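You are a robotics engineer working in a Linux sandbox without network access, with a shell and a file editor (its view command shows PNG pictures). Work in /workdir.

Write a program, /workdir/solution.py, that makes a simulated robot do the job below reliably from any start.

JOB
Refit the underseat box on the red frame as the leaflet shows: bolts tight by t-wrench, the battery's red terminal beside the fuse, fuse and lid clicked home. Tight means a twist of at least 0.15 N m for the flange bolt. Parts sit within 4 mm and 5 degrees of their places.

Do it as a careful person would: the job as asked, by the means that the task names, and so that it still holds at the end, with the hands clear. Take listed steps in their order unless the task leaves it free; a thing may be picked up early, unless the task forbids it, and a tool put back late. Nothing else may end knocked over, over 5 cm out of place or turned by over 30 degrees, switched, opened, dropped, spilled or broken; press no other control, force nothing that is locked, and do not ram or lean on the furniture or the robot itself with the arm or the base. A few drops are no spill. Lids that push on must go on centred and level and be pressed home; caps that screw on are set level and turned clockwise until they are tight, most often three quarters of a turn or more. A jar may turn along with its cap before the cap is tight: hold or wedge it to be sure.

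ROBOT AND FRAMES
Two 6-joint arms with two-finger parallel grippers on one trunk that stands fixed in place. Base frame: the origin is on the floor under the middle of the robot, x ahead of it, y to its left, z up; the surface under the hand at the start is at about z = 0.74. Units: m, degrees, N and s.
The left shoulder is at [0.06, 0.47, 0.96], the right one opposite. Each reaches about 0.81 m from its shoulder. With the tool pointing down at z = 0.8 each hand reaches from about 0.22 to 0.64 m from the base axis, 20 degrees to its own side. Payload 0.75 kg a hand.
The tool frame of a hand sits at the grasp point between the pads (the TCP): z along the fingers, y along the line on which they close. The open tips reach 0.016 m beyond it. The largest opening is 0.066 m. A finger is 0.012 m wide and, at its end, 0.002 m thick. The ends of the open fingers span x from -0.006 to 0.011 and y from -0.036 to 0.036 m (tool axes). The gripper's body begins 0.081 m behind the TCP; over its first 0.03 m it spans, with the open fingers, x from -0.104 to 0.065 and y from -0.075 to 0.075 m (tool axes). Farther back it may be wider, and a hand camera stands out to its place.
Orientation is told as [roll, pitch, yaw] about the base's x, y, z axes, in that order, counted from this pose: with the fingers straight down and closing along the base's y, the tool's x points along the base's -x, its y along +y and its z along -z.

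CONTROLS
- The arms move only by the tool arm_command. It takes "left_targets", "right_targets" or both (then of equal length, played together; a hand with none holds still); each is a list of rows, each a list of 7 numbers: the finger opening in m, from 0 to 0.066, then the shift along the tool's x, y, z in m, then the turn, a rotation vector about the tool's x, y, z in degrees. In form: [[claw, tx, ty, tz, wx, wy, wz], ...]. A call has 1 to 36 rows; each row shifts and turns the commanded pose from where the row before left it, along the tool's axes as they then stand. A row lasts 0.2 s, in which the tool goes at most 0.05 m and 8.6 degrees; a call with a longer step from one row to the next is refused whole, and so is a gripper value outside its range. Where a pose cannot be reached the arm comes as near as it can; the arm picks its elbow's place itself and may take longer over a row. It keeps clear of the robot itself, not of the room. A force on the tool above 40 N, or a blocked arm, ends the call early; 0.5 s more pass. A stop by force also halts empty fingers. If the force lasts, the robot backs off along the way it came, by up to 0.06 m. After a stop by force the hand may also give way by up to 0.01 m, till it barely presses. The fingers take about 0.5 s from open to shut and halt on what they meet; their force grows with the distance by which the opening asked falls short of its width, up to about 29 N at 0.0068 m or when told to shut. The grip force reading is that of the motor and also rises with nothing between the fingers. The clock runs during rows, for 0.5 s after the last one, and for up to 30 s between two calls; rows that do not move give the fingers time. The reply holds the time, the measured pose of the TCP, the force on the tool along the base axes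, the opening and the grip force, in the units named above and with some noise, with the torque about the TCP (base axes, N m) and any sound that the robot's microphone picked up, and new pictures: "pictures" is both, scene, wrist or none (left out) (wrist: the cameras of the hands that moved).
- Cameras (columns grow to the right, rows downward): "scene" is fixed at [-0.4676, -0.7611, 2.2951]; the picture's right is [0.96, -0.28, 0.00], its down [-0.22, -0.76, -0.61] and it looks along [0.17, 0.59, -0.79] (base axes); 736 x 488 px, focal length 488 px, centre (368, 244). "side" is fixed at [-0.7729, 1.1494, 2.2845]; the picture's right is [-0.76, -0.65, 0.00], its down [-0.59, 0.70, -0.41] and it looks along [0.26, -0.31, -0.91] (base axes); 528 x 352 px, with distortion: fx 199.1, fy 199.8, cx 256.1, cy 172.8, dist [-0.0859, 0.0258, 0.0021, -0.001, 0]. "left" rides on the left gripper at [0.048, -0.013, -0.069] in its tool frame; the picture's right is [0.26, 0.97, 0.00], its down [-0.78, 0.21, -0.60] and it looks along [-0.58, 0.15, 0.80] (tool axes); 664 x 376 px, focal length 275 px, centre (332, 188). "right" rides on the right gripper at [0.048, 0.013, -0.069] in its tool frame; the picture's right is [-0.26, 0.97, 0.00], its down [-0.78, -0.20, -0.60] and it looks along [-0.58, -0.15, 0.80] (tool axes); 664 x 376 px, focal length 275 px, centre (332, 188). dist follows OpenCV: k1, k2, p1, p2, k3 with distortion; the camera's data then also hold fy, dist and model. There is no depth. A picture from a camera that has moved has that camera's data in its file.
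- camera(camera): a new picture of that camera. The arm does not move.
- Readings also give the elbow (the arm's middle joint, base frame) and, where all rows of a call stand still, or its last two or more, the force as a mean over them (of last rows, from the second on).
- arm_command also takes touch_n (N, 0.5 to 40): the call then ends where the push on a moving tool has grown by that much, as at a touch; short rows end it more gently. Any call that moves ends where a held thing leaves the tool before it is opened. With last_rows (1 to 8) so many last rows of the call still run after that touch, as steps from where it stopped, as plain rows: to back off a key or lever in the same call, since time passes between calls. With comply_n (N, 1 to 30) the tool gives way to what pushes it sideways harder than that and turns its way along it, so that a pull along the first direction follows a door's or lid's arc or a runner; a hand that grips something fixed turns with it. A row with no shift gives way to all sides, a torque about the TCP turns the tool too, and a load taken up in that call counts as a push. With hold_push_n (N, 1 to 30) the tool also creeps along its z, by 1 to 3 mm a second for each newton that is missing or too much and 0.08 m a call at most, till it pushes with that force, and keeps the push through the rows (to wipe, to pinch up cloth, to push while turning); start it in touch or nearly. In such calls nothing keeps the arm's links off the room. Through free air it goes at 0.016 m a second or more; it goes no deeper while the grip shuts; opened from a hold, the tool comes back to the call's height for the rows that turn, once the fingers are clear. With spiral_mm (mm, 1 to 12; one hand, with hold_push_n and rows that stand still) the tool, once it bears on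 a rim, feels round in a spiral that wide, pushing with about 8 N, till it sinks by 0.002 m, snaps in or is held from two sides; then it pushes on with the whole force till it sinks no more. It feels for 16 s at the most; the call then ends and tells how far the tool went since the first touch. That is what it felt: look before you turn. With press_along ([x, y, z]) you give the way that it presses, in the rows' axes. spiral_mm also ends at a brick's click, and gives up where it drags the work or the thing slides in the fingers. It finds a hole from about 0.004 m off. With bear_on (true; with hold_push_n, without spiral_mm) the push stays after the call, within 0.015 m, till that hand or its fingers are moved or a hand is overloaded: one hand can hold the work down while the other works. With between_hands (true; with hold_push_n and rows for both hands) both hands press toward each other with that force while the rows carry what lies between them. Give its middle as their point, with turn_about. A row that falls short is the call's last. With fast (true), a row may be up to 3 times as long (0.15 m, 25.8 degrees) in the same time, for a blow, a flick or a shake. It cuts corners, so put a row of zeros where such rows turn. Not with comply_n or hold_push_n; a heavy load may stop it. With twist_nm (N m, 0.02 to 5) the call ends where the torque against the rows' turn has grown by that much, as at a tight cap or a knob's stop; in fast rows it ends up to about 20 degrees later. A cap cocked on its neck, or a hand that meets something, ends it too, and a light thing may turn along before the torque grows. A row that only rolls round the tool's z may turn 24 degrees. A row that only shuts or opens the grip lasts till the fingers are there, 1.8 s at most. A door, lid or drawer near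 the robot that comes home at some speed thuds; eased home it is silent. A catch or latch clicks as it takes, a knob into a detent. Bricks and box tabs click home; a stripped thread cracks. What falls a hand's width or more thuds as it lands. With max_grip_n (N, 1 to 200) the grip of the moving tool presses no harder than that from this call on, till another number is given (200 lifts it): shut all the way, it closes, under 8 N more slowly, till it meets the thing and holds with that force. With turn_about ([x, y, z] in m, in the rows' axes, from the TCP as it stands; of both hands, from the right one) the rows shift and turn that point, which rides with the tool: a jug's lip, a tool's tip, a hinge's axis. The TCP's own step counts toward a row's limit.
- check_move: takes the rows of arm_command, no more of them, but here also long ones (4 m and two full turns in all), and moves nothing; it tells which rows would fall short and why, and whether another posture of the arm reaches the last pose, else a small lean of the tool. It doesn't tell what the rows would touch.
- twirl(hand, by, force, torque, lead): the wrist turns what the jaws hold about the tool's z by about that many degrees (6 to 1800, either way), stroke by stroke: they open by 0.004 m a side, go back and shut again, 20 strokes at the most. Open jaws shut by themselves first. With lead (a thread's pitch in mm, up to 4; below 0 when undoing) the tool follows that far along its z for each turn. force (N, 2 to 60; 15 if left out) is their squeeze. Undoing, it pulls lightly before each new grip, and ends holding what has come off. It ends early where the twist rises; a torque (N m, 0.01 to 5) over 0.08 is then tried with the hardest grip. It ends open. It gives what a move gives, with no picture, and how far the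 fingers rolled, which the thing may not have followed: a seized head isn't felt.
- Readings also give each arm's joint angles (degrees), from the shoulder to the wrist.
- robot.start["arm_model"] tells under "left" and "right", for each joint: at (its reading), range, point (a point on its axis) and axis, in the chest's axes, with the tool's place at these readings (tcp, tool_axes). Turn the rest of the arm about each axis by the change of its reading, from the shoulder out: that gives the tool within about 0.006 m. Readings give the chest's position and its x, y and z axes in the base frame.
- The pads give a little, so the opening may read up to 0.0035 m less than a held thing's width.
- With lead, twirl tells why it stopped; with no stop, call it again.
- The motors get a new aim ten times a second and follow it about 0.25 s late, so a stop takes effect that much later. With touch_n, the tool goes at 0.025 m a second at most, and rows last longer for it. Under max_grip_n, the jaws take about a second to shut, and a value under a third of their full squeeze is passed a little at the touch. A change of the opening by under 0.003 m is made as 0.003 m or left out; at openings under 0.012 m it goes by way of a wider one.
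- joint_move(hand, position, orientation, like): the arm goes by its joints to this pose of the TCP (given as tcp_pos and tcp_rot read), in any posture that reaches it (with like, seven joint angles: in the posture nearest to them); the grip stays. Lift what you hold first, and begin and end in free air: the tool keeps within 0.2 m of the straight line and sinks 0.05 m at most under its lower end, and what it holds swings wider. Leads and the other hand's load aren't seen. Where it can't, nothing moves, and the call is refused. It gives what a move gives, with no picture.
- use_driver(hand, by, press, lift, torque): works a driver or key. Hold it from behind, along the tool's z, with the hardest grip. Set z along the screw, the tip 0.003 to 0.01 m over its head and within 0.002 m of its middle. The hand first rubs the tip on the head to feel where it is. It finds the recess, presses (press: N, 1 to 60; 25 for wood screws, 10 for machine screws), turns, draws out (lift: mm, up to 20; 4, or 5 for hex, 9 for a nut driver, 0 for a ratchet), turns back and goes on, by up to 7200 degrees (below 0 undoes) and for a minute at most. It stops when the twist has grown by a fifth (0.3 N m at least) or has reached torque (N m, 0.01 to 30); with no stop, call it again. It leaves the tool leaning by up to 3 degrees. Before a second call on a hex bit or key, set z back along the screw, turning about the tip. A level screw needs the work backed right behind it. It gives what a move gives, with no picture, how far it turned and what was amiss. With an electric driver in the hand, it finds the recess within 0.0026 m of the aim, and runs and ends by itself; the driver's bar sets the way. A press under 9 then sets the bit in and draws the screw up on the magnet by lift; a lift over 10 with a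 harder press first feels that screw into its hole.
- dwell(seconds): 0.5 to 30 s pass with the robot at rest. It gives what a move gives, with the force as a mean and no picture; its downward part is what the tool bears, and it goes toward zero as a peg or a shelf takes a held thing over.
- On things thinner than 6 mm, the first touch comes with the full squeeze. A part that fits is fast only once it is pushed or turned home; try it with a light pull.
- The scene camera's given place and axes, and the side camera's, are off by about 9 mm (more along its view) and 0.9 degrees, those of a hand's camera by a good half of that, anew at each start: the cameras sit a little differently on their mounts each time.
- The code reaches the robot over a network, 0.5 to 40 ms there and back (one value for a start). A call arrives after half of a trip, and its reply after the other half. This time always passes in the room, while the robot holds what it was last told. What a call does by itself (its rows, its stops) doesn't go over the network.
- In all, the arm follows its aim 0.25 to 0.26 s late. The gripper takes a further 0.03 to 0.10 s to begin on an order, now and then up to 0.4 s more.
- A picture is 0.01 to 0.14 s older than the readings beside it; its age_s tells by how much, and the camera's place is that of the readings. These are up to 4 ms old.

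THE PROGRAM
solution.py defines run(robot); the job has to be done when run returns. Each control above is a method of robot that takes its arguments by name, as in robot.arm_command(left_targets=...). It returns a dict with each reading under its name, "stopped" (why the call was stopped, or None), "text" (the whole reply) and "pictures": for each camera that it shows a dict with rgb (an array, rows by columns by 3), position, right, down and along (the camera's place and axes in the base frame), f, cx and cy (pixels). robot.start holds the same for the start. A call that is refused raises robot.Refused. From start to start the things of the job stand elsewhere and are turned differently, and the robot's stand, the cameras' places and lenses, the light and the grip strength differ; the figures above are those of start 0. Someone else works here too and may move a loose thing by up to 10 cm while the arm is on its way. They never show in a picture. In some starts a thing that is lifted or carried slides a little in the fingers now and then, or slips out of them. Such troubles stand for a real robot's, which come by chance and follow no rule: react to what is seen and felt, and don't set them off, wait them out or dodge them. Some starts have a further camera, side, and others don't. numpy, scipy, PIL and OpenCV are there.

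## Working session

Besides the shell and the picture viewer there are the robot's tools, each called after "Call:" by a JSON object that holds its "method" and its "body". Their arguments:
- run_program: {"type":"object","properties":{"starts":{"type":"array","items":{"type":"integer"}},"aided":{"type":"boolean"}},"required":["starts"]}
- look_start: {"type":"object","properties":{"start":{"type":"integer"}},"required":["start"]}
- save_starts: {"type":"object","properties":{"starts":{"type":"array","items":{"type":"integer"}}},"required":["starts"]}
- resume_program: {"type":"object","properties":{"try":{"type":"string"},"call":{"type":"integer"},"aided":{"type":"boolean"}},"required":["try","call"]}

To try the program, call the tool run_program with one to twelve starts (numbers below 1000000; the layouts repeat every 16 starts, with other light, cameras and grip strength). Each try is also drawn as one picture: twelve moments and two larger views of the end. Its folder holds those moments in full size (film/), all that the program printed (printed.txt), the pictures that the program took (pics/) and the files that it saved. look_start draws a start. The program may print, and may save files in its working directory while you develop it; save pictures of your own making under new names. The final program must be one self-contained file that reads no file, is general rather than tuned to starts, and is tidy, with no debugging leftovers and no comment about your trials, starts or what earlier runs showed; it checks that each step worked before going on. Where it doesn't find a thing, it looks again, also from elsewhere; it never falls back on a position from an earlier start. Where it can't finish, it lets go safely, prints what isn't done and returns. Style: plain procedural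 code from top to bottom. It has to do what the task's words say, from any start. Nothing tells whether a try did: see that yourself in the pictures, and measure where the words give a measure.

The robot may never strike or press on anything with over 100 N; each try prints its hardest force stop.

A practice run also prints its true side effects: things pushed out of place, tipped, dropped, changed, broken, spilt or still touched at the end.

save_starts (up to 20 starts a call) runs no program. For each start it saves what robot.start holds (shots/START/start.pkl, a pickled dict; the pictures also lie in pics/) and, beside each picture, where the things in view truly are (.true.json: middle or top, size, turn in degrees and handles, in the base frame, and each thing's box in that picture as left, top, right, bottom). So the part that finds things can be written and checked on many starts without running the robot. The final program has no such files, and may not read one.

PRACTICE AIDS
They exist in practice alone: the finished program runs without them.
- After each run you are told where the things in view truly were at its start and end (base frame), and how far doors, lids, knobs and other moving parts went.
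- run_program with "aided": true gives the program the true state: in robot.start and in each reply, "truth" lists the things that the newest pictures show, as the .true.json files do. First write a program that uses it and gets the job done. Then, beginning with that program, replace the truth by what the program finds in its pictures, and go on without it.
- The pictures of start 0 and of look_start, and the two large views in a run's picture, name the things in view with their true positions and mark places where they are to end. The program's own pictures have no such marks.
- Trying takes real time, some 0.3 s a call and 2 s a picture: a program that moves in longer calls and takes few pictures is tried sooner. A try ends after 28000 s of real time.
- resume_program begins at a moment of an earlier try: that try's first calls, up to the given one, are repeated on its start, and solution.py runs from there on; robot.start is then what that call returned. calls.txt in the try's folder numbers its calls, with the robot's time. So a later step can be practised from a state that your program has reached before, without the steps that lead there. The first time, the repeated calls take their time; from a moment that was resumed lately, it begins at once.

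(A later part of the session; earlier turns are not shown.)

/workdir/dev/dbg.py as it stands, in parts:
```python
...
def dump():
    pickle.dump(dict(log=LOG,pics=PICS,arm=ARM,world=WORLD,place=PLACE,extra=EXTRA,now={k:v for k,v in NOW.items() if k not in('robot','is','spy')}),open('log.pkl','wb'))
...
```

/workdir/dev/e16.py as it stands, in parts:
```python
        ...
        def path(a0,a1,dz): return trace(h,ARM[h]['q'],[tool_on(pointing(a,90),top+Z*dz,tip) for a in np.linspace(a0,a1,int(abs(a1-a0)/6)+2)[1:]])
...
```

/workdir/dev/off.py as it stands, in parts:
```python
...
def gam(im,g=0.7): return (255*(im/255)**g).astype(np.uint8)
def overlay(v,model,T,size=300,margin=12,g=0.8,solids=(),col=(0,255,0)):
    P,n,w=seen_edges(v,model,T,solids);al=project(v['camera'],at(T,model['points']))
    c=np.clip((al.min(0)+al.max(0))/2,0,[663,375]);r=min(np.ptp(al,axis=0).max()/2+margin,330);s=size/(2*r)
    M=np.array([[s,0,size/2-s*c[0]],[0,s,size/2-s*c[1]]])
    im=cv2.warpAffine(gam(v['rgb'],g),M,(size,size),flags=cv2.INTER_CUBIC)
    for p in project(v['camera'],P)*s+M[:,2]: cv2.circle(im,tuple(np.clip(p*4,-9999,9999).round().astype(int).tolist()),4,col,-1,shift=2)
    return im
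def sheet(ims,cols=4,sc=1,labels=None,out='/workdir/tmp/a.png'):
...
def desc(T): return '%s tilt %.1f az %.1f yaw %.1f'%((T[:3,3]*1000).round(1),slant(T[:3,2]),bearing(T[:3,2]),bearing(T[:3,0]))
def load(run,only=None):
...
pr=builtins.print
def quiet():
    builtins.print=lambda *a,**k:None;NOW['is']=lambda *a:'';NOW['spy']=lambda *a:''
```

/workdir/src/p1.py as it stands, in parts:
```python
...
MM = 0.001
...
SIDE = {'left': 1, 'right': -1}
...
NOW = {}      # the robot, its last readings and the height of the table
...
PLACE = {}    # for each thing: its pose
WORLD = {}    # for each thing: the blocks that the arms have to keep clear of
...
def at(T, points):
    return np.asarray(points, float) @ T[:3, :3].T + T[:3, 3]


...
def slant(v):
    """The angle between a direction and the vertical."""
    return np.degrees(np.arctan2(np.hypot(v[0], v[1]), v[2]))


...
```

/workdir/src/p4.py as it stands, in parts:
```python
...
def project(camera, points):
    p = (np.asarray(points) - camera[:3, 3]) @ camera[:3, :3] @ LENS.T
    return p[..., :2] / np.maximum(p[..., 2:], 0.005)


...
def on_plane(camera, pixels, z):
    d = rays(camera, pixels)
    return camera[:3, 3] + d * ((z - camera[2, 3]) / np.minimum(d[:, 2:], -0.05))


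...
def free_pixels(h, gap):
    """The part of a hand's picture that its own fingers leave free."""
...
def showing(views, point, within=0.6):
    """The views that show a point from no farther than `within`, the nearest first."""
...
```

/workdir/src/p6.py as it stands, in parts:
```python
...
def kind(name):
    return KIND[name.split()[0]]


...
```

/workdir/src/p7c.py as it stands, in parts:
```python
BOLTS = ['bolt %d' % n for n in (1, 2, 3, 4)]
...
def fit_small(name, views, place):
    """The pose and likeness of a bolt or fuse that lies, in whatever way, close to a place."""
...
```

View /workdir/tmp/a.png

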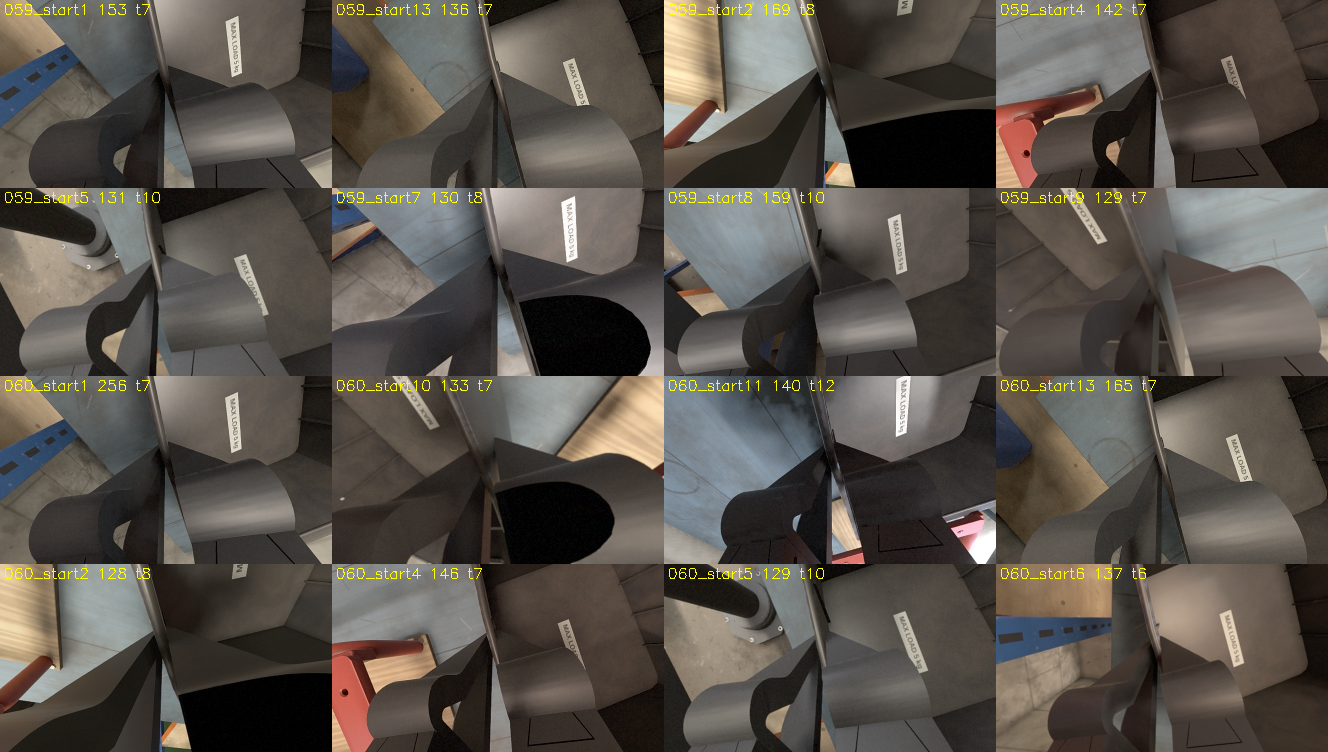

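```bash
cd /workdir; export OMP_NUM_THREADS=1; cat > tmp/h3.py <<'E'
import sys;sys.path.insert(0,'/workdir/dev')
from off import *
quiet()
V,L=load('060_start6',lambda v:v['call']>895)
S=[v for v in V if v['call']>895]
for v in S:
    pr(v['call'],v['hand'],v['gap'],desc(v['tool']),[(t['centre'],t['yaw'],t['tilt']) for t in v['truth'] or [] if 'wrench' in t['name']][:1])
sheet([gam(v['rgb']) for v in S[:12]],3,0.7,[v['call'] for v in S[:12]])
E
python tmp/h3.py
```

```text
897 right 0.0655 [ 456.4 -180.4  984.5] tilt 90.1 az -21.2 yaw 85.8 [([0.46, -0.182, 0.948], 74.0, 0)]
902 right 0.0661 [ 457.  -181.3  986.2] tilt 90.3 az -21.4 yaw 95.6 [([0.46, -0.182, 0.948], -41.0, 0)]
907 right 0.0658 [ 456.4 -181.   984.8] tilt 90.2 az -21.3 yaw 99.5 [([0.46, -0.182, 0.948], -153.0, 0)]
912 right 0.0661 [ 457.1 -180.6  985.1] tilt 90.3 az -21.5 yaw 154.5 [([0.46, -0.182, 0.948], 150.0, 0)]
914 right 0.0661 [ 457.1 -180.5  985.2] tilt 90.3 az -21.5 yaw 148.4 [([0.46, -0.182, 0.947], 150.0, 0)]
916 right 0.0661 [ 456.5 -181.   984.3] tilt 90.1 az 28.7 yaw 174.1 [([0.46, -0.182, 0.948], 150.0, 0)]
923 left 0.0658 [ 381.5  -62.1 1189.3] tilt 111.8 az -70.4 yaw -144.0 [([0.452, -0.206, 0.997], -159.0, 20)]
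924 left 0.0658 [ 381.5  -62.1 1189.3] tilt 111.8 az -70.4 yaw -144.0 [([0.452, -0.206, 0.997], -159.0, 20)]
925 right 0.007 [ 460.3 -185.8 1059.4] tilt 89.8 az 66.0 yaw 18.5 [([0.452, -0.206, 0.997], -159.0, 20)]
929 left 0.0658 [ 428.1 -103.7  968.6] tilt 129.2 az -90.9 yaw 163.5 [([0.449, -0.202, 0.989], -163.0, 22)]
930 left 0.0658 [ 428.1 -103.7  968.6] tilt 129.2 az -90.9 yaw 163.5 [([0.449, -0.202, 0.989], -163.0, 22)]
931 right 0.007 [ 459.1 -181.  1050.6] tilt 91.1 az 61.6 yaw -76.3 [([0.449, -0.202, 0.989], -163.0, 22)]
936 left 0.0658 [ 353.1  -89.  1190.7] tilt 126.7 az -67.2 yaw -158.0 [([0.44, -0.194, 1.033], 172.0, 21)]
937 left 0.0658 [ 353.1  -89.  1190.7] tilt 126.7 az -67.2 yaw -158.0 [([0.44, -0.194, 1.033], 172.0, 21)]
938 right 0.0067 [ 458.3 -179.  1095.1] tilt 91.3 az 35.8 yaw -110.7 [([0.44, -0.194, 1.033], 172.0, 21)]
943 left 0.0658 [ 423.5  -35.3 1181.1] tilt 110.6 az -92.4 yaw -170.4 [([0.44, -0.194, 1.035], 172.0, 22)]
944 left 0.0658 [ 423.5  -35.3 1181.1] tilt 110.6 az -92.4 yaw -170.4 [([0.44, -0.194, 1.035], 172.0, 22)]
945 right 0.0067 [ 457.5 -178.8 1095.9] tilt 91.3 az 36.0 yaw -100.3 [([0.44, -0.194, 1.035], 172.0, 22)]
```

View /workdir/tmp/a.png

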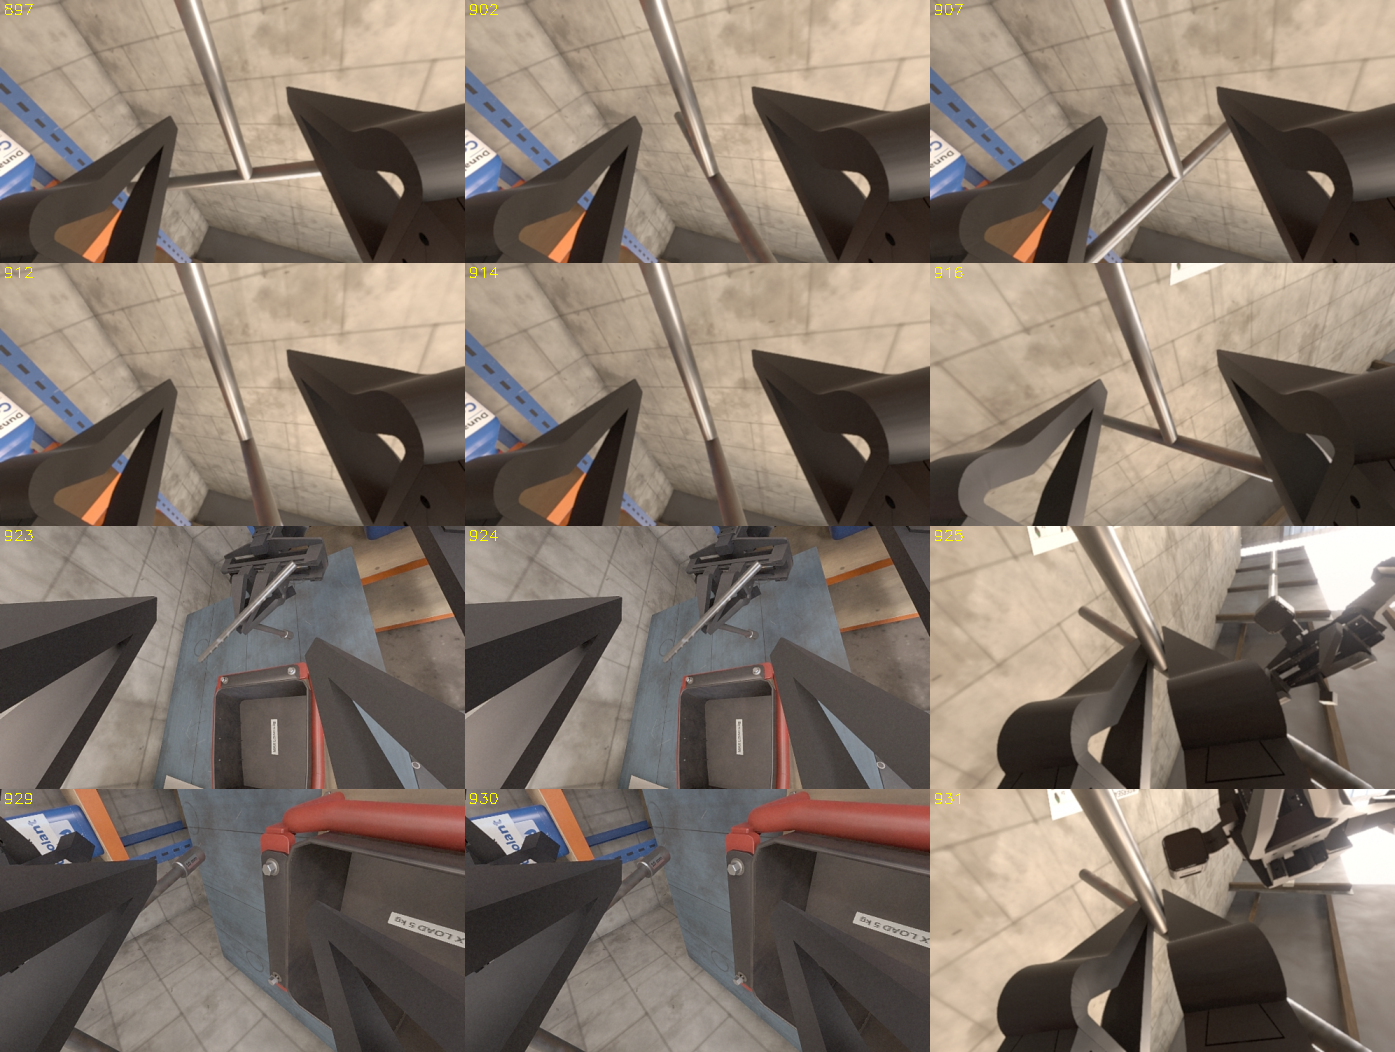

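```bash
cd /workdir; export OMP_NUM_THREADS=1; for s in 2 4 10 13; do echo "#### $s"; grep -v "speck\|stroke" runs/060_start$s/debug.txt | grep -B7 "Trouble" | cut -c1-210; done; echo '#### 1'; sed -n 396,435p runs/060_start1/debug.txt | cut -c1-200
```

```text
#### 2
   pre bolt 1 left [361.9 258.8 758.7] tilt 178.3 az 66.0 yaw -114.0 [-0.3  0.3 -0. ] 0.22 | TRUE off [0.  0.4 0.6] yaw 128 tilt 106
   settle True 1 [ 0.2 -0.5  0.5] [-0.2 -0.1  0. ]
   settle True 0 [-0.1  0.5  0.8] [ 0.1 -0.   0.1]
   put down bolt 1 [328.7 274.  747.8] tilt 106.0 az 120.0 yaw -60.0
   see bolt 1 [328.3 273.9 748. ] tilt 106.6 az 118.8 yaw -125.1 0.6 | TRUE off [0.6 0.5 1.1] yaw -177 tilt 107
   see lid [574.9 292.4 741. ] tilt 0.1 az 138.7 yaw -92.5 0.44 | TRUE off [0.9 0.5 1. ] yaw -92 tilt 0
 ['traced', 'start_bolt', 'fetch', 'take', 'travel']
Trouble: there is no free way for the left arm
--
   press 4 [494.4 -26.7 818.2] tilt 0.5 az -112.9 yaw 88.9 [6.3, 5.6, 16.9] [-0.53, 0.54, 0.05]
   press 8 [494.6 -26.8 818.2] tilt 0.5 az -102.8 yaw 88.8 [7.7, 5.7, 22.0] [-0.66, 0.54, 0.01]
   press 12 [494.5 -26.7 818. ] tilt 0.7 az -91.8 yaw 88.5 [-9.6, -7.4, 25.6] [-0.31, 0.17, -0.09]
   press 16 [494.6 -26.8 817.8] tilt 0.6 az -92.4 yaw 88.5 [-13.8, -11.1, 29.7] [-0.38, 0.09, -0.16]
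   press 20 [494.6 -27.1 817. ] tilt 0.5 az -82.9 yaw 88.4 [-6.9, -4.7, 36.1] [-0.65, 0.64, 0.03]
   [1350 arm_command] stopped in row 3 (right hand): the force on the tool passed its limit at 40 N (the readings are from after the stop); the commanded pose is now the measured one
 ['traced', 'fit_fuse', 'press_home', 'send']
Trouble: the right arm was stopped in row 3 (right hand): the force on the tool passed its limit at 40 N (the readings are from after the stop); the commanded pose is now the measured one
#### 4
   see box [ 698.5 -454.3  739.7] tilt 0.1 az 57.2 yaw -177.7 0.53 | none
   pre box right [ 672.1 -354.6  834.1] tilt 149.7 az -11.2 yaw -0.7 [-0.4 -2.1 -0.1] 0.68 | none
   settle True 4 [-0.1  0.5  0.9] [ 0.1 -0.2 -0.1]
   settle True 1 [ 0.1  0.5 -0. ] [0.1 0.  0.2]
   slid [-0.044 -0.008  0.   ] [ 0.7 -1.4  0.3] tilt 0.5 az -44.2 yaw -0.2 11.37364547395366
   hold box [ -4.7  -8.7 -10.8] tilt 6.5 az 80.1 yaw 2.6 0.57 0.004 tilt 7 | none
 ['traced', 'fit_box', 'fetch', 'go_above', 'travel']
Trouble: there is no free way for the right arm
   put down box [ 403.2 -357.   740. ] tilt 0.0 az 0.0 yaw 180.0
   see box [ 404.4 -355.2  739.4] tilt 0.2 az -98.0 yaw -179.9 0.49 | none
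   pre box right [ 381.6 -255.   834.2] tilt 149.7 az -12.9 yaw -3.0 [-0.3 -0.4 -0. ] 0.69 | none
   settle True 1 [-0.6  0.2 -0.1] [0.  0.1 0.1]
   settle True 2 [-0.3 -0.  -0.3] [0.  0.2 0.1]
   hold box [-5.2 -8.6 -9.8] tilt 6.5 az 83.5 yaw 2.5 0.63 0.004 tilt 7 | none
 ['traced', 'fit_box', 'fetch', 'go_above', 'travel']
Trouble: there is no free way for the right arm
--
   see bolt 1 [486.  358.7 748.6] tilt 177.3 az 149.9 yaw 175.7 0.45 | TRUE off [10.  -2.3  2.1] yaw -93 tilt 106
   see battery [663.3 226.1 739.8] tilt 0.2 az 151.6 yaw -80.3 0.48 | TRUE off [ 0.2 -0.8 -3.8] yaw -80 tilt 0
   see lid [633.2 341.  740.4] tilt 0.1 az 137.0 yaw -94.7 0.44 | TRUE off [ 0.2 -0.9  0.4] yaw -94 tilt 0
   pre bolt 1 left [489.6 349.1 751.7] tilt 134.9 az 111.7 yaw 108.2 [-3.1 -2.2  0. ] 0.17 | TRUE off [ 6.9 -4.5  2.1] yaw -93 tilt 106
   settle True 0 [ 0.1 -0.6  0.4] [-0.2 -0.1 -0. ]
   settle True 1 [ 0.4 -0.3  1. ] [-0.1 -0.1 -0. ]
 ['traced', 'start_bolt', 'fetch', 'take', 'check_hold']
Trouble: the bolt 1 is not well in the hand
#### 10
   wrench [498.4  81.  868.3] tilt 0.5 az -54.8 yaw 72.0 0.47 | TRUE off [ 3.8 -1.6  1.3] yaw 73 tilt 0
   wrench [498.8  81.1 869.8] tilt 0.7 az -73.6 yaw 137.1 0.37 | TRUE off [ 4.1 -1.8  2.8] yaw -43 tilt 0
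   wrench [498.8  81.2 867.6] tilt 0.3 az -67.1 yaw -158.4 0.48 | TRUE off [ 4.  -1.2  0.6] yaw -158 tilt 0
   wrench [498.9  81.  871.3] tilt 0.2 az -58.6 yaw -81.7 0.4 | TRUE off [ 4.  -1.3  5.3] yaw 99 tilt 0
   wrench [497.5  81.9 870. ] tilt 0.8 az 168.1 yaw -77.7 0.21 | TRUE off [ 1.4 -8.8  4. ] yaw 1 tilt 7
   wrench [496.7  81.6 870.4] tilt 3.3 az 69.2 yaw 1.1 0.17 | TRUE off [ 3.4 -6.   4.2] yaw 1 tilt 7
 ['traced', 'tighten', 'run_down', 'see_bar', 'see_wrench']
Trouble: the wrench is not seen
#### 13
   settle True 3 [-0.2 -0.  -0.3] [ 0.1  0.  -0.4]
   settle True 0 [-0.1 -0.7  0.5] [ 0.1  0.  -0.1]
   hold bolt 3 [ 0.9 -0.2 -0.4] tilt 4.9 az 170.0 yaw 0.1 0.36 0.0125 tilt 101 | TRUE off [-1.4 -0.  -1.3] yaw -127 tilt 104
   put down bolt 3 [281.6 439.2 747.8] tilt 106.0 az -80.0 yaw 100.0
   see bolt 3 [285.8 433.1 749. ] tilt 175.6 az 58.0 yaw -130.2 0.45 | TRUE off [ 3.8 -6.9  2.5] yaw -145 tilt 107
   pre bolt 3 left [288.4 434.8 757.4] tilt 154.1 az -145.0 yaw 38.8 [-1.3 -1.1  0.1] 0.01 | TRUE off [ 2.6 -8.   2.6] yaw -145 tilt 107
 ['traced', 'start_bolt', 'fetch', 'take']
Trouble: the bolt 3 is not where it was
--
   settle True 1 [ 0.  -0.3 -0.4] [ 0.1 -0.1  0.1]
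   settle True 0 [0.2 0.1 0.3] [ 0.1 -0.1 -0.1]
   hold bolt 3 [ 0.2  0.1 -0.3] tilt 1.6 az -35.9 yaw 0.0 0.36 0.0125 tilt 104 | TRUE off [-1.2 -0.5 -0.1] yaw -147 tilt 104
   put down bolt 3 [281.6 439.2 747.8] tilt 106.0 az -80.0 yaw 100.0
   see bolt 3 [285.9 434.5 749.2] tilt 179.1 az 21.3 yaw -91.3 0.44 | TRUE off [ 3.9 -6.5  2.7] yaw -143 tilt 107
   pre bolt 3 left [289.2 435.8 757.5] tilt 150.9 az -158.7 yaw 21.3 [ 1.2  2.9 -0.1] 0.08 | TRUE off [ 5.2 -3.6  2.6] yaw -143 tilt 107
 ['traced', 'start_bolt', 'fetch', 'take']
Trouble: the bolt 3 is not where it was
--
   settle True 2 [-0.   0.3  0.4] [-0.2  0.4  0.3]
   enter 0.4 1.9 0 [ 4.  -3.1  7.7] tilt 1.3 az 108.7 yaw -0.3 | TRUE off [0.6 1.1 0.1] yaw -43 tilt 1
   wrench [ 408.6 -128.1  883.9] tilt 1.3 az -40.7 yaw 96.4 0.42 | TRUE off [-0.9 -0.4 -0.2] yaw -43 tilt 2
   settle True 5 [-0.3 -0.2  0. ] [ 0.4  0.2 -0.3]
   enter -1.2 1.6 0 [ 3.4 -0.1  7. ] tilt 1.3 az 94.0 yaw -0.1 | TRUE off [-0.4  0.7 -0.5] yaw -43 tilt 1
   wrench [ 406.5 -132.6  883.5] tilt 1.4 az 28.2 yaw 96.1 0.44 | TRUE off [-0.8  0.4 -0.5] yaw -43 tilt 2
 ['traced', 'tighten', 'engage', 'enter']
Trouble: the wrench does not go in
#### 1
== step 12 the battery call 1265 t 2664.3 cpu 285 pics 362 09:16:51
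   box [542.2 -99.6 753.3] tilt 0.5 az -2.3 yaw -89.9 0.5 | none
   see battery [623.9 154.2 739.8] tilt 0.3 az 147.3 yaw 74.1 0.56 | TRUE off [-1.2  0.3 -3.9] yaw 74 tilt 0
   see lid [587.6 307.4 739.6] tilt 0.2 az 166.5 yaw -94.3 0.5 | TRUE off [-1.5  0.5 -0.4] yaw -94 tilt 0
   pre battery left [619.1 155.6 821.1] tilt 144.8 az -16.0 yaw 164.2 [-0.5  0.   0.2] 0.49 | TRUE off [-1.7  0.3 -3.7] yaw 74 tilt 0
   settle True 1 [-0.3 -0.3 -0.2] [-0.1  0.2 -0.1]
   settle True 0 [0.3 0.3 1. ] [ 0.  -0.1 -0.1]
   slid [-0.052  0.029  0.   ] [-1.2 -0.3 -0.4] tilt 0.3 az 165.7 yaw 0.1 11.16894772468807
   hold battery [-0.5  0.5  0.5] tilt 0.3 az -37.7 yaw 0.6 0.4 0.0388 tilt 0 | TRUE off [-2.   0.  -3.7] yaw 74 tilt 0
   put down battery [326.7   1.2 740. ] tilt 0.0 az 0.0 yaw -60.0
   see battery [329.2   0.9 740.1] tilt 0.1 az -96.8 yaw -61.7 0.5 | TRUE off [-1.8  0.9 -3.5] yaw -62 tilt 0
   pre battery left [323.9  -2.1 820.9] tilt 137.9 az 28.4 yaw -151.8 [ 0.4 -0.4 -0. ] 0.48 | TRUE off [-1.3  0.5 -3.5] yaw -62 tilt 0
   settle True 3 [-0.1 -0.2 -0.4] [-0.4  0.6  0.2]
   settle True 1 [-0.4 -0.1 -1.6] [-0.4  0.4 -0. ]
   slid [-0.015  0.026  0.   ] [ 0.1 -0.1  1.5] tilt 0.4 az 56.9 yaw -0.5 11.283581972848015
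   hold battery [ 0.9 -0.7  0.7] tilt 0.7 az -164.7 yaw 0.4 0.4 0.0388 tilt 0 | TRUE off [-1.8 -0.3 -2.9] yaw -62 tilt 1
 ['traced', 'fit_battery', 'fetch', 'go_above', 'travel', 'follow', 'spared']
Trouble: the left shoulder cannot lift its load
   put down battery [326.7   1.2 740. ] tilt 0.0 az 0.0 yaw 140.0
   box [542.8 -99.4 752.9] tilt 0.5 az -10.2 yaw -89.8 0.51 | none
   see battery [329.5  -1.4 739.8] tilt 0.1 az 86.0 yaw 139.0 0.51 | TRUE off [-1.5  0.6 -3.8] yaw 139 tilt 0
   pre battery left [333.5   3.2 820.5] tilt 137.9 az -130.9 yaw 49.0 [ 0.3 -0.   0.2] 0.48 | TRUE off [-1.2  0.5 -3.6] yaw 139 tilt 0
   settle True 2 [0.5 0.4 0.4] [-0.  -0.5 -0.1]
   settle False 2 [0.4 1.1 0.5] [ 0.3 -0.6 -0.4]
   slid [-0.008  0.013  0.   ] [-0.6  1.9  0.1] tilt 0.2 az 101.3 yaw 0.3 11.124541828692053
   hold battery [0.  0.  0.8] tilt 0.1 az 90.3 yaw 0.6 0.37 0.0388 tilt 0 | TRUE off [-2.   0.9 -3.6] yaw 139 tilt 0
 ['traced', 'fit_battery', 'fetch', 'go_above', 'travel', 'follow', 'spared']
Trouble: the left shoulder cannot lift its load
   put down battery [326.7   1.2 740. ] tilt 0.0 az 0.0 yaw 140.0
   box [542.4 -99.1 753.8] tilt 0.4 az -9.0 yaw -89.9 0.5 | none
   see battery [326.6  -0.1 740. ] tilt 0.1 az -57.0 yaw 139.9 0.5 | TRUE off [-2.4 -0.1 -3.7] yaw 139 tilt 0
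   pre battery left [330.5   4.4 820.7] tilt 138.0 az -130.2 yaw 49.9 [0.3 0.5 0.2] 0.49 | TRUE off [-2.1  0.3 -3.5] yaw 139 tilt 0
   settle True 1 [ 0.1 -0.   1.4] [-0.1 -0.1  0.1]
   settle True 0 [-0.7  0.4 -0.4] [ 0.1  0.  -0.2]
   hold battery [-0.3 -0.2  0.5] tilt 0.3 az 30.7 yaw 0.8 0.37 0.0388 tilt 0 | TRUE off [-1.6  0.3 -3.3] yaw 140 tilt 0
   hold battery [-0.6 -0.3 -0.3] tilt 0.5 az 26.0 yaw 0.1 0.37 0.0388 tilt 1 | TRUE off [-1.9  0.5 -3.5] yaw -90 tilt 1
   settle False 6 [ 0.4  0.2 -1.2] [ 0.1  0.1 -0. ]
   enter 0 0 0 [-0.1  0.1 23.8] tilt 0.2 az -162.8 yaw 0.1 | TRUE off [-2.1  1.  -3.5] yaw -90 tilt 0
   lowered 0.015 [-0.8 -1.5 15.3] tilt 0.1 az 133.5 yaw 0.1 | TRUE off [-2.7  0.6 -4. ] yaw -90 tilt 0
   fitted [0.1 1.7 0.6] tilt 1.2 az -72.8 yaw -0.2 0.54 | TRUE off [-1.5  1.4 -2.7] yaw -90 tilt 0
```

```bash
cd /workdir; export OMP_NUM_THREADS=1; cat > tmp/h4.py <<'E'
import sys;sys.path.insert(0,'/workdir/dev')
from off import *
quiet()
p=np.array([.472,.202,.753])
V,L=load('060_start1',lambda v:v['call']<230)
S=[v for v in V if 'rgb' in v]
S=showing(S,p)
ims=[]
for v in S[:18]:
    u=project(v['camera'],p);im=cv2.getRectSubPix(gam(v['rgb'],0.8),(100,100),tuple(u.tolist()));ims.append(cv2.resize(im,None,fx=2.2,fy=2.2,interpolation=cv2.INTER_CUBIC))
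sheet(ims,6,1,['%d %.2f'%(v['call'],np.linalg.norm(v['camera'][:3,3]-p)) for v in S[:18]])
E
python tmp/h4.py
```

```text
(no output)
```

View /workdir/tmp/a.png

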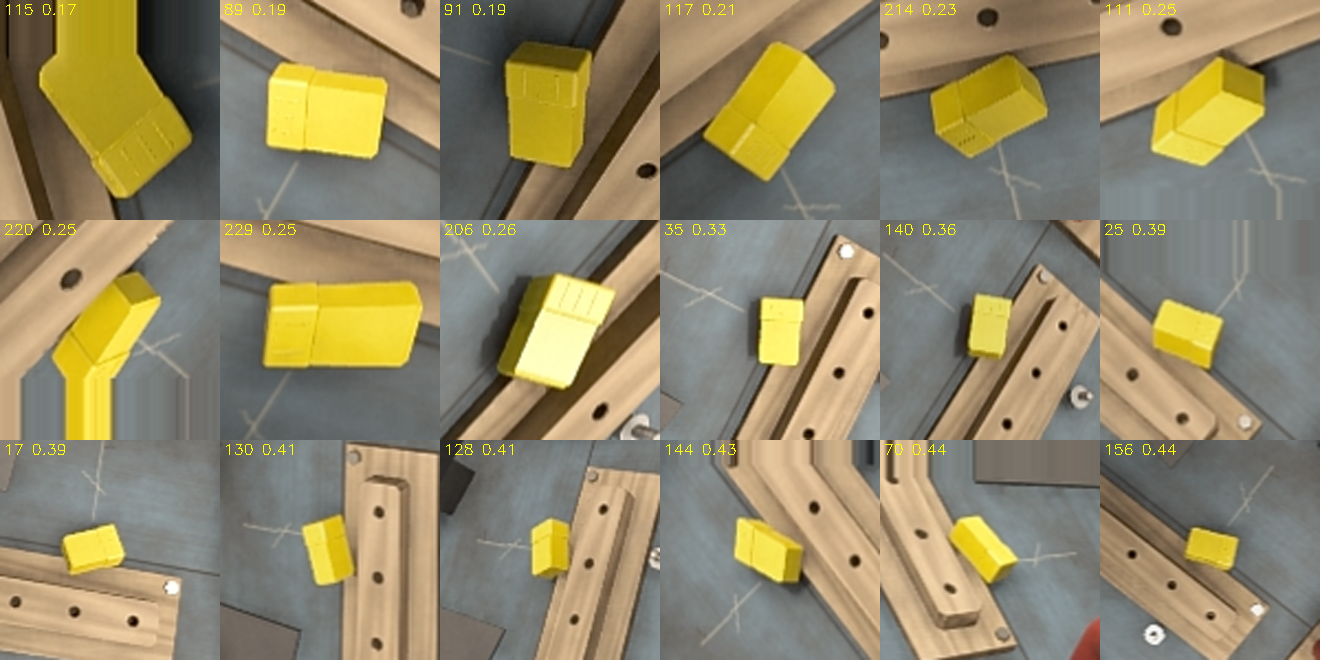

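```bash
cd /workdir; export OMP_NUM_THREADS=1; cat > tmp/h5.py <<'E'
import sys,os;sys.path.insert(0,'/workdir/dev')
from off import *
quiet()
ims=[];labs=[];done=set()
for d in sorted(glob.glob('/workdir/runs/0[3-6]*'))[::-1]:
    run=d.split('/')[-1];st=run.split('start')[1]
    if st in done or not os.path.exists(d+'/log.pkl'): continue
    try:
        D=pickle.load(open(d+'/log.pkl','rb'))
        if D['log'][0][2]['t']>10: continue
        T=[(v['call'],t) for v in D['pics'] for t in v.get('truth') or [] if t['name']=='fuse block']
        if not T: continue
        t=T[0][1];p=np.array(t['centre'])
        V,L=load(run,lambda v:v['call']<130)
    except Exception as e: continue
    S=showing([v for v in V if 'rgb' in v and 'camera' in v],p)
    if not S: continue
    done.add(st);v=S[0];u=project(v['camera'],p);r=int(14/np.linalg.norm(v['camera'][:3,3]-p))
    ims.append(cv2.resize(cv2.getRectSubPix(v['rgb'],(r,r),tuple(u.tolist())),(160,160),interpolation=cv2.INTER_CUBIC));labs.append('%s t%d'%(st,t['tilt']))
sheet(ims,7,1,labs)
E
python tmp/h5.py; cat tmp/g2.py
```

```text
import sys;sys.path.insert(0,'/workdir/dev')
from off import *
TRUE={0:(.307,.223),1:(.472,.202),2:(.352,.134),3:(.497,.318),4:(.352,-.098),5:(.381,.125),6:(.501,.393),7:(.424,.314),8:(.419,.27),9:(.465,.394),10:(.405,.282),11:(.307,.36),12:(.693,.316),13:(.518,.188),14:(.318,.099),15:(.285,.104)}
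for run in sys.argv[1].split(','):
    s=int(run.split('start')[1])%16
    V,L=load(run);ck=pickle.load(open(rundir(run)+'/ck_01.pkl','rb'));WORLD.clear();WORLD.update(ck['world']);PLACE.update(ck['place'])
    for n in BOLTS+['fuse']: WORLD.pop(n,None)
    V=V[:40];k=next(i for i in range(21,41) if i==len(V) or V[i]['hand']!=V[i-1]['hand'] or i==40);V=[place_view(v) for v in V[:k]]
    t0=time.process_time()
    for floor in (0.003,0.01):
        C=candidates(V,FUSE,ry(87),*BENCH,40,floor)
        t1=time.process_time()
        rows=[]
        for i,P in enumerate(C):
            c=middle('fuse',P)
            if distances(c+np.outer([0,0.02],Z),('table','rack')).min()<0.003: continue
            T,sc=likeness('fuse',showing(V,c)[:3],P)
            rows.append((round(sc,2),i,np.linalg.norm(c[:2]-TRUE[s])<0.012))
        rows.sort(reverse=True)
        print(run,len(V),floor,'true',[(r,x[0],x[1]) for r,x in enumerate(rows) if x[2]],'others',[float(x[0]) for x in rows if not x[2]][:4],'cpu %.1f %.1f'%(t1-t0,time.process_time()-t1));t0=time.process_time()
```

View /workdir/tmp/a.png

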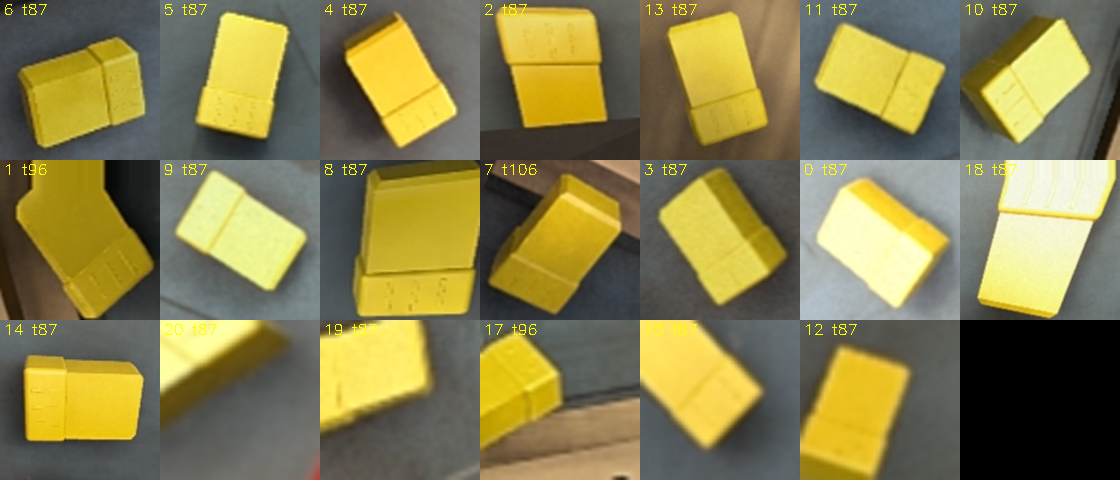

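```bash
cd /workdir; cp -r src tmp/bak/src_0940; export OMP_NUM_THREADS=1; cat > tmp/h6.py <<'E'
# dataset: pairs of close views aimed at a loose bolt or the fuse
import sys,os;sys.path.insert(0,'/workdir/dev')
from off import *
quiet()
D=[]
for d in sorted(glob.glob('/workdir/runs/06*')+glob.glob('/workdir/runs/059*')+glob.glob('/workdir/runs/052*')):
    run=d.split('/')[-1]
    cks=sorted((pickle.load(open(f,'rb')) for f in glob.glob(d+'/ck_*.pkl')),key=lambda c:c['calls'])
    P=pickle.load(open(d+'/log.pkl','rb'))['pics'];sel=[]
    for i in range(len(P)-1):
        a,b=P[i],P[i+1]
        if a['gap']<0.06 or b['gap']<0.06 or b['call']-a['call']>4 or a['hand']!=b['hand'] or a['call']<cks[min(1,len(cks)-1)]['calls']: continue
        for t in a['truth'] or []:
            if t['name'] in('flange bolt','fuse block') and t['tilt']>30:
                p=np.array(t['centre'])
                if all(np.linalg.norm(project(v['camera'],p)-[332+8*SIDE[v['hand']],130])<28 and np.linalg.norm(v['camera'][:3,3]-p)<0.3 for v in(a,b)) and not(sel and sel[-1][0]==i-1): sel.append((i,t))
    calls={P[i+k]['call'] for i,t in sel for k in(0,1)}
    V,L=load(run,lambda v:v['call'] in calls)
    for i,t in sel:
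        c=[c for c in cks if c['calls']<=V[i]['call']][-1]
        D.append(dict(run=run,views=V[i:i+2],true=t,world={k:w for k,w in c['world'].items() if k not in BOLTS+['fuse']},place=c['place'],
            aim=on_plane(V[i]['camera'],[[332+8*SIDE[V[i]['hand']],130]],t['centre'][2])[0]))
for x in D:
    for v in x['views']: v.pop('truth',None);v.pop('free',None);v['mount']=None
    x['free']=None
# keep masks small
for x in D: pass
pr(len(D),sum(x['true']['name']=='fuse block' for x in D))
pickle.dump(D,open('/workdir/tmp/small.pkl','wb'))
E
python tmp/h6.py; cat > tmp/h7.py <<'E'
import sys,os;sys.path.insert(0,'/workdir/dev')
from off import *
quiet()
D=pickle.load(open('/workdir/tmp/small.pkl','rb'));part=int(sys.argv[1]);only=sys.argv[2] if len(sys.argv)>2 else ''
rng=np.random.default_rng(1);t0=time.process_time();S=[];n=0
for k,x in enumerate(D):
    off=np.r_[rng.uniform(-8,8,2),0]*MM
    name='fuse' if 'fuse' in x['true']['name'] else 'bolt 1'
    if k%2!=part or only not in name: continue
    WORLD.clear();WORLD.update(x['world']);PLACE.clear();PLACE.update(x['place']);NOW['missed']=[]
    for v in x['views']: v['free']=free_pixels(v['hand'],v['gap'])
    p=np.array(x['true']['centre']);far=np.linalg.norm(x['aim']-p)
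    P,sc=fit_small(name,x['views'],x['aim'] if far>0.006 else p+off)
    m=kind(name)['model']['points'];e=at(P,(m.min(0)+m.max(0))/2)-p;n+=1
    bad=np.linalg.norm(e)>0.0055 or abs(slant(P[:3,2])-x['true']['tilt'])>12
    S.append((name[0],sc,bad))
    if bad or sc<0.45: pr('BAD' if bad else 'low',k,x['run'],x['views'][0]['call'],name,(e*1000).round(1),'tilt %.0f/%d'%(slant(P[:3,2]),x['true']['tilt']),'sc %.2f far %.0f'%(sc,far*1000),[np.linalg.norm(v['camera'][:3,3]-p).round(2).item() for v in x['views']])
for c in 'bf':
    s=[x[1] for x in S if x[0]==c and not x[2]]
    if s: pr(c,len(s),np.percentile(s,[0,5,25,50,100]).round(2))
pr('cpu each %.1f'%((time.process_time()-t0)/n))
E
python tmp/h7.py 0 > tmp/o0.txt & python tmp/h7.py 1 > tmp/o1.txt; wait; cat tmp/o0.txt tmp/o1.txt
```

```text
128 24
low 50 060_start1 1561 fuse [-0.9 -0.1 -3.8] tilt 85/96 sc 0.22 far 1 [0.19, 0.19]
low 52 060_start1 1799 fuse [-1.6  0.5 -1.5] tilt 99/96 sc 0.26 far 1 [0.19, 0.19]
low 54 060_start1 1837 fuse [-1.1  0.8 -1.9] tilt 100/96 sc 0.31 far 2 [0.16, 0.16]
low 56 060_start1 1845 fuse [ 0.7  0.7 -0.7] tilt 98/96 sc 0.28 far 5 [0.29, 0.29]
BAD 58 060_start1 1857 fuse [ 1.4  0.9 -5.4] tilt 89/96 sc 0.15 far 3 [0.19, 0.19]
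low 60 060_start1 1970 fuse [-0.3 -0.  -1.6] tilt 100/96 sc 0.21 far 1 [0.19, 0.19]
BAD 74 060_start11 289 bolt 1 [  -0.     1.1 -110.2] tilt 174/60 sc 0.30 far 6 [0.15, 0.15]
low 82 060_start13 324 bolt 1 [-2.  -0.4  0.7] tilt 105/106 sc 0.45 far 4 [0.19, 0.21]
BAD 88 060_start13 472 bolt 1 [ 3.8 -7.2  2.5] tilt 177/107 sc 0.45 far 5 [0.16, 0.16]
BAD 92 060_start13 546 bolt 1 [ 3.9 -6.4  2.6] tilt 178/107 sc 0.44 far 5 [0.16, 0.16]
low 118 060_start4 1377 fuse [-0.4 -0.9 -0.4] tilt 88/87 sc 0.37 far 2 [0.16, 0.16]
BAD 126 060_start6 404 bolt 1 [ 9.5 -5.2  1.1] tilt 177/100 sc 0.41 far 5 [0.16, 0.16]
b 49 [0.45 0.49 0.53 0.56 0.81]
f 10 [0.21 0.22 0.26 0.34 0.69]
cpu each 0.6
BAD 51 060_start1 1703 fuse [ 1.   1.  -6.5] tilt 92/96 sc 0.27 far 2 [0.19, 0.19]
low 53 060_start1 1819 fuse [-0.6  0.6 -1. ] tilt 98/96 sc 0.36 far 1 [0.19, 0.19]
low 55 060_start1 1841 fuse [-1.   0.3 -4.5] tilt 85/96 sc 0.34 far 3 [0.29, 0.29]
low 57 060_start1 1849 fuse [ 0.2  1.  -1.7] tilt 100/96 sc 0.34 far 7 [0.29, 0.3]
low 59 060_start1 1878 fuse [-0.4  1.4 -2.8] tilt 101/96 sc 0.27 far 3 [0.19, 0.19]
BAD 75 060_start11 293 bolt 1 [   0.7  -13.4 -113.6] tilt 66/60 sc 0.20 far 3 [0.14, 0.17]
BAD 77 060_start11 439 bolt 1 [  -4.     0.5 -110. ] tilt 179/60 sc 0.21 far 7 [0.15, 0.15]
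low 83 060_start13 332 bolt 1 [-1.3 -0.3 -0.6] tilt 103/106 sc 0.44 far 5 [0.16, 0.16]
BAD 93 060_start13 562 bolt 1 [ 3.  -7.7  2.2] tilt 176/107 sc 0.49 far 8 [0.16, 0.16]
BAD 107 060_start2 408 bolt 1 [ 7.2 -3.8  3.1] tilt 179/106 sc 0.37 far 4 [0.16, 0.16]
b 47 [0.44 0.49 0.54 0.56 0.79]
f 12 [0.27 0.3  0.35 0.51 0.64]
cpu each 0.5
```

```bash
cd /workdir; export OMP_NUM_THREADS=1; cat > tmp/h8.py <<'E'
import sys,os;sys.path.insert(0,'/workdir/dev')
from off import *
quiet()
D=pickle.load(open('/workdir/tmp/small.pkl','rb'));ims=[];labs=[]
for k in map(int,sys.argv[1].split(',')):
    x=D[k];name='fuse' if 'fuse' in x['true']['name'] else 'bolt 1'
    WORLD.clear();WORLD.update(x['world']);PLACE.clear();PLACE.update(x['place']);NOW['missed']=[]
    for v in x['views']: v['free']=free_pixels(v['hand'],v['gap'])
    p=np.array(x['true']['centre'])
    for aim_ in (x['aim'],p):
        P,sc=fit_small(name,x['views'],aim_)
        for v in x['views']: ims.append(overlay(v,kind(name)['model'],P,220,25));labs.append('%d %.2f t%.0f'%(k,sc,slant(P[:3,2])))
sheet(ims,4,1,labs)
E
python tmp/h8.py 88,93,126,107
```

```text
(no output)
```

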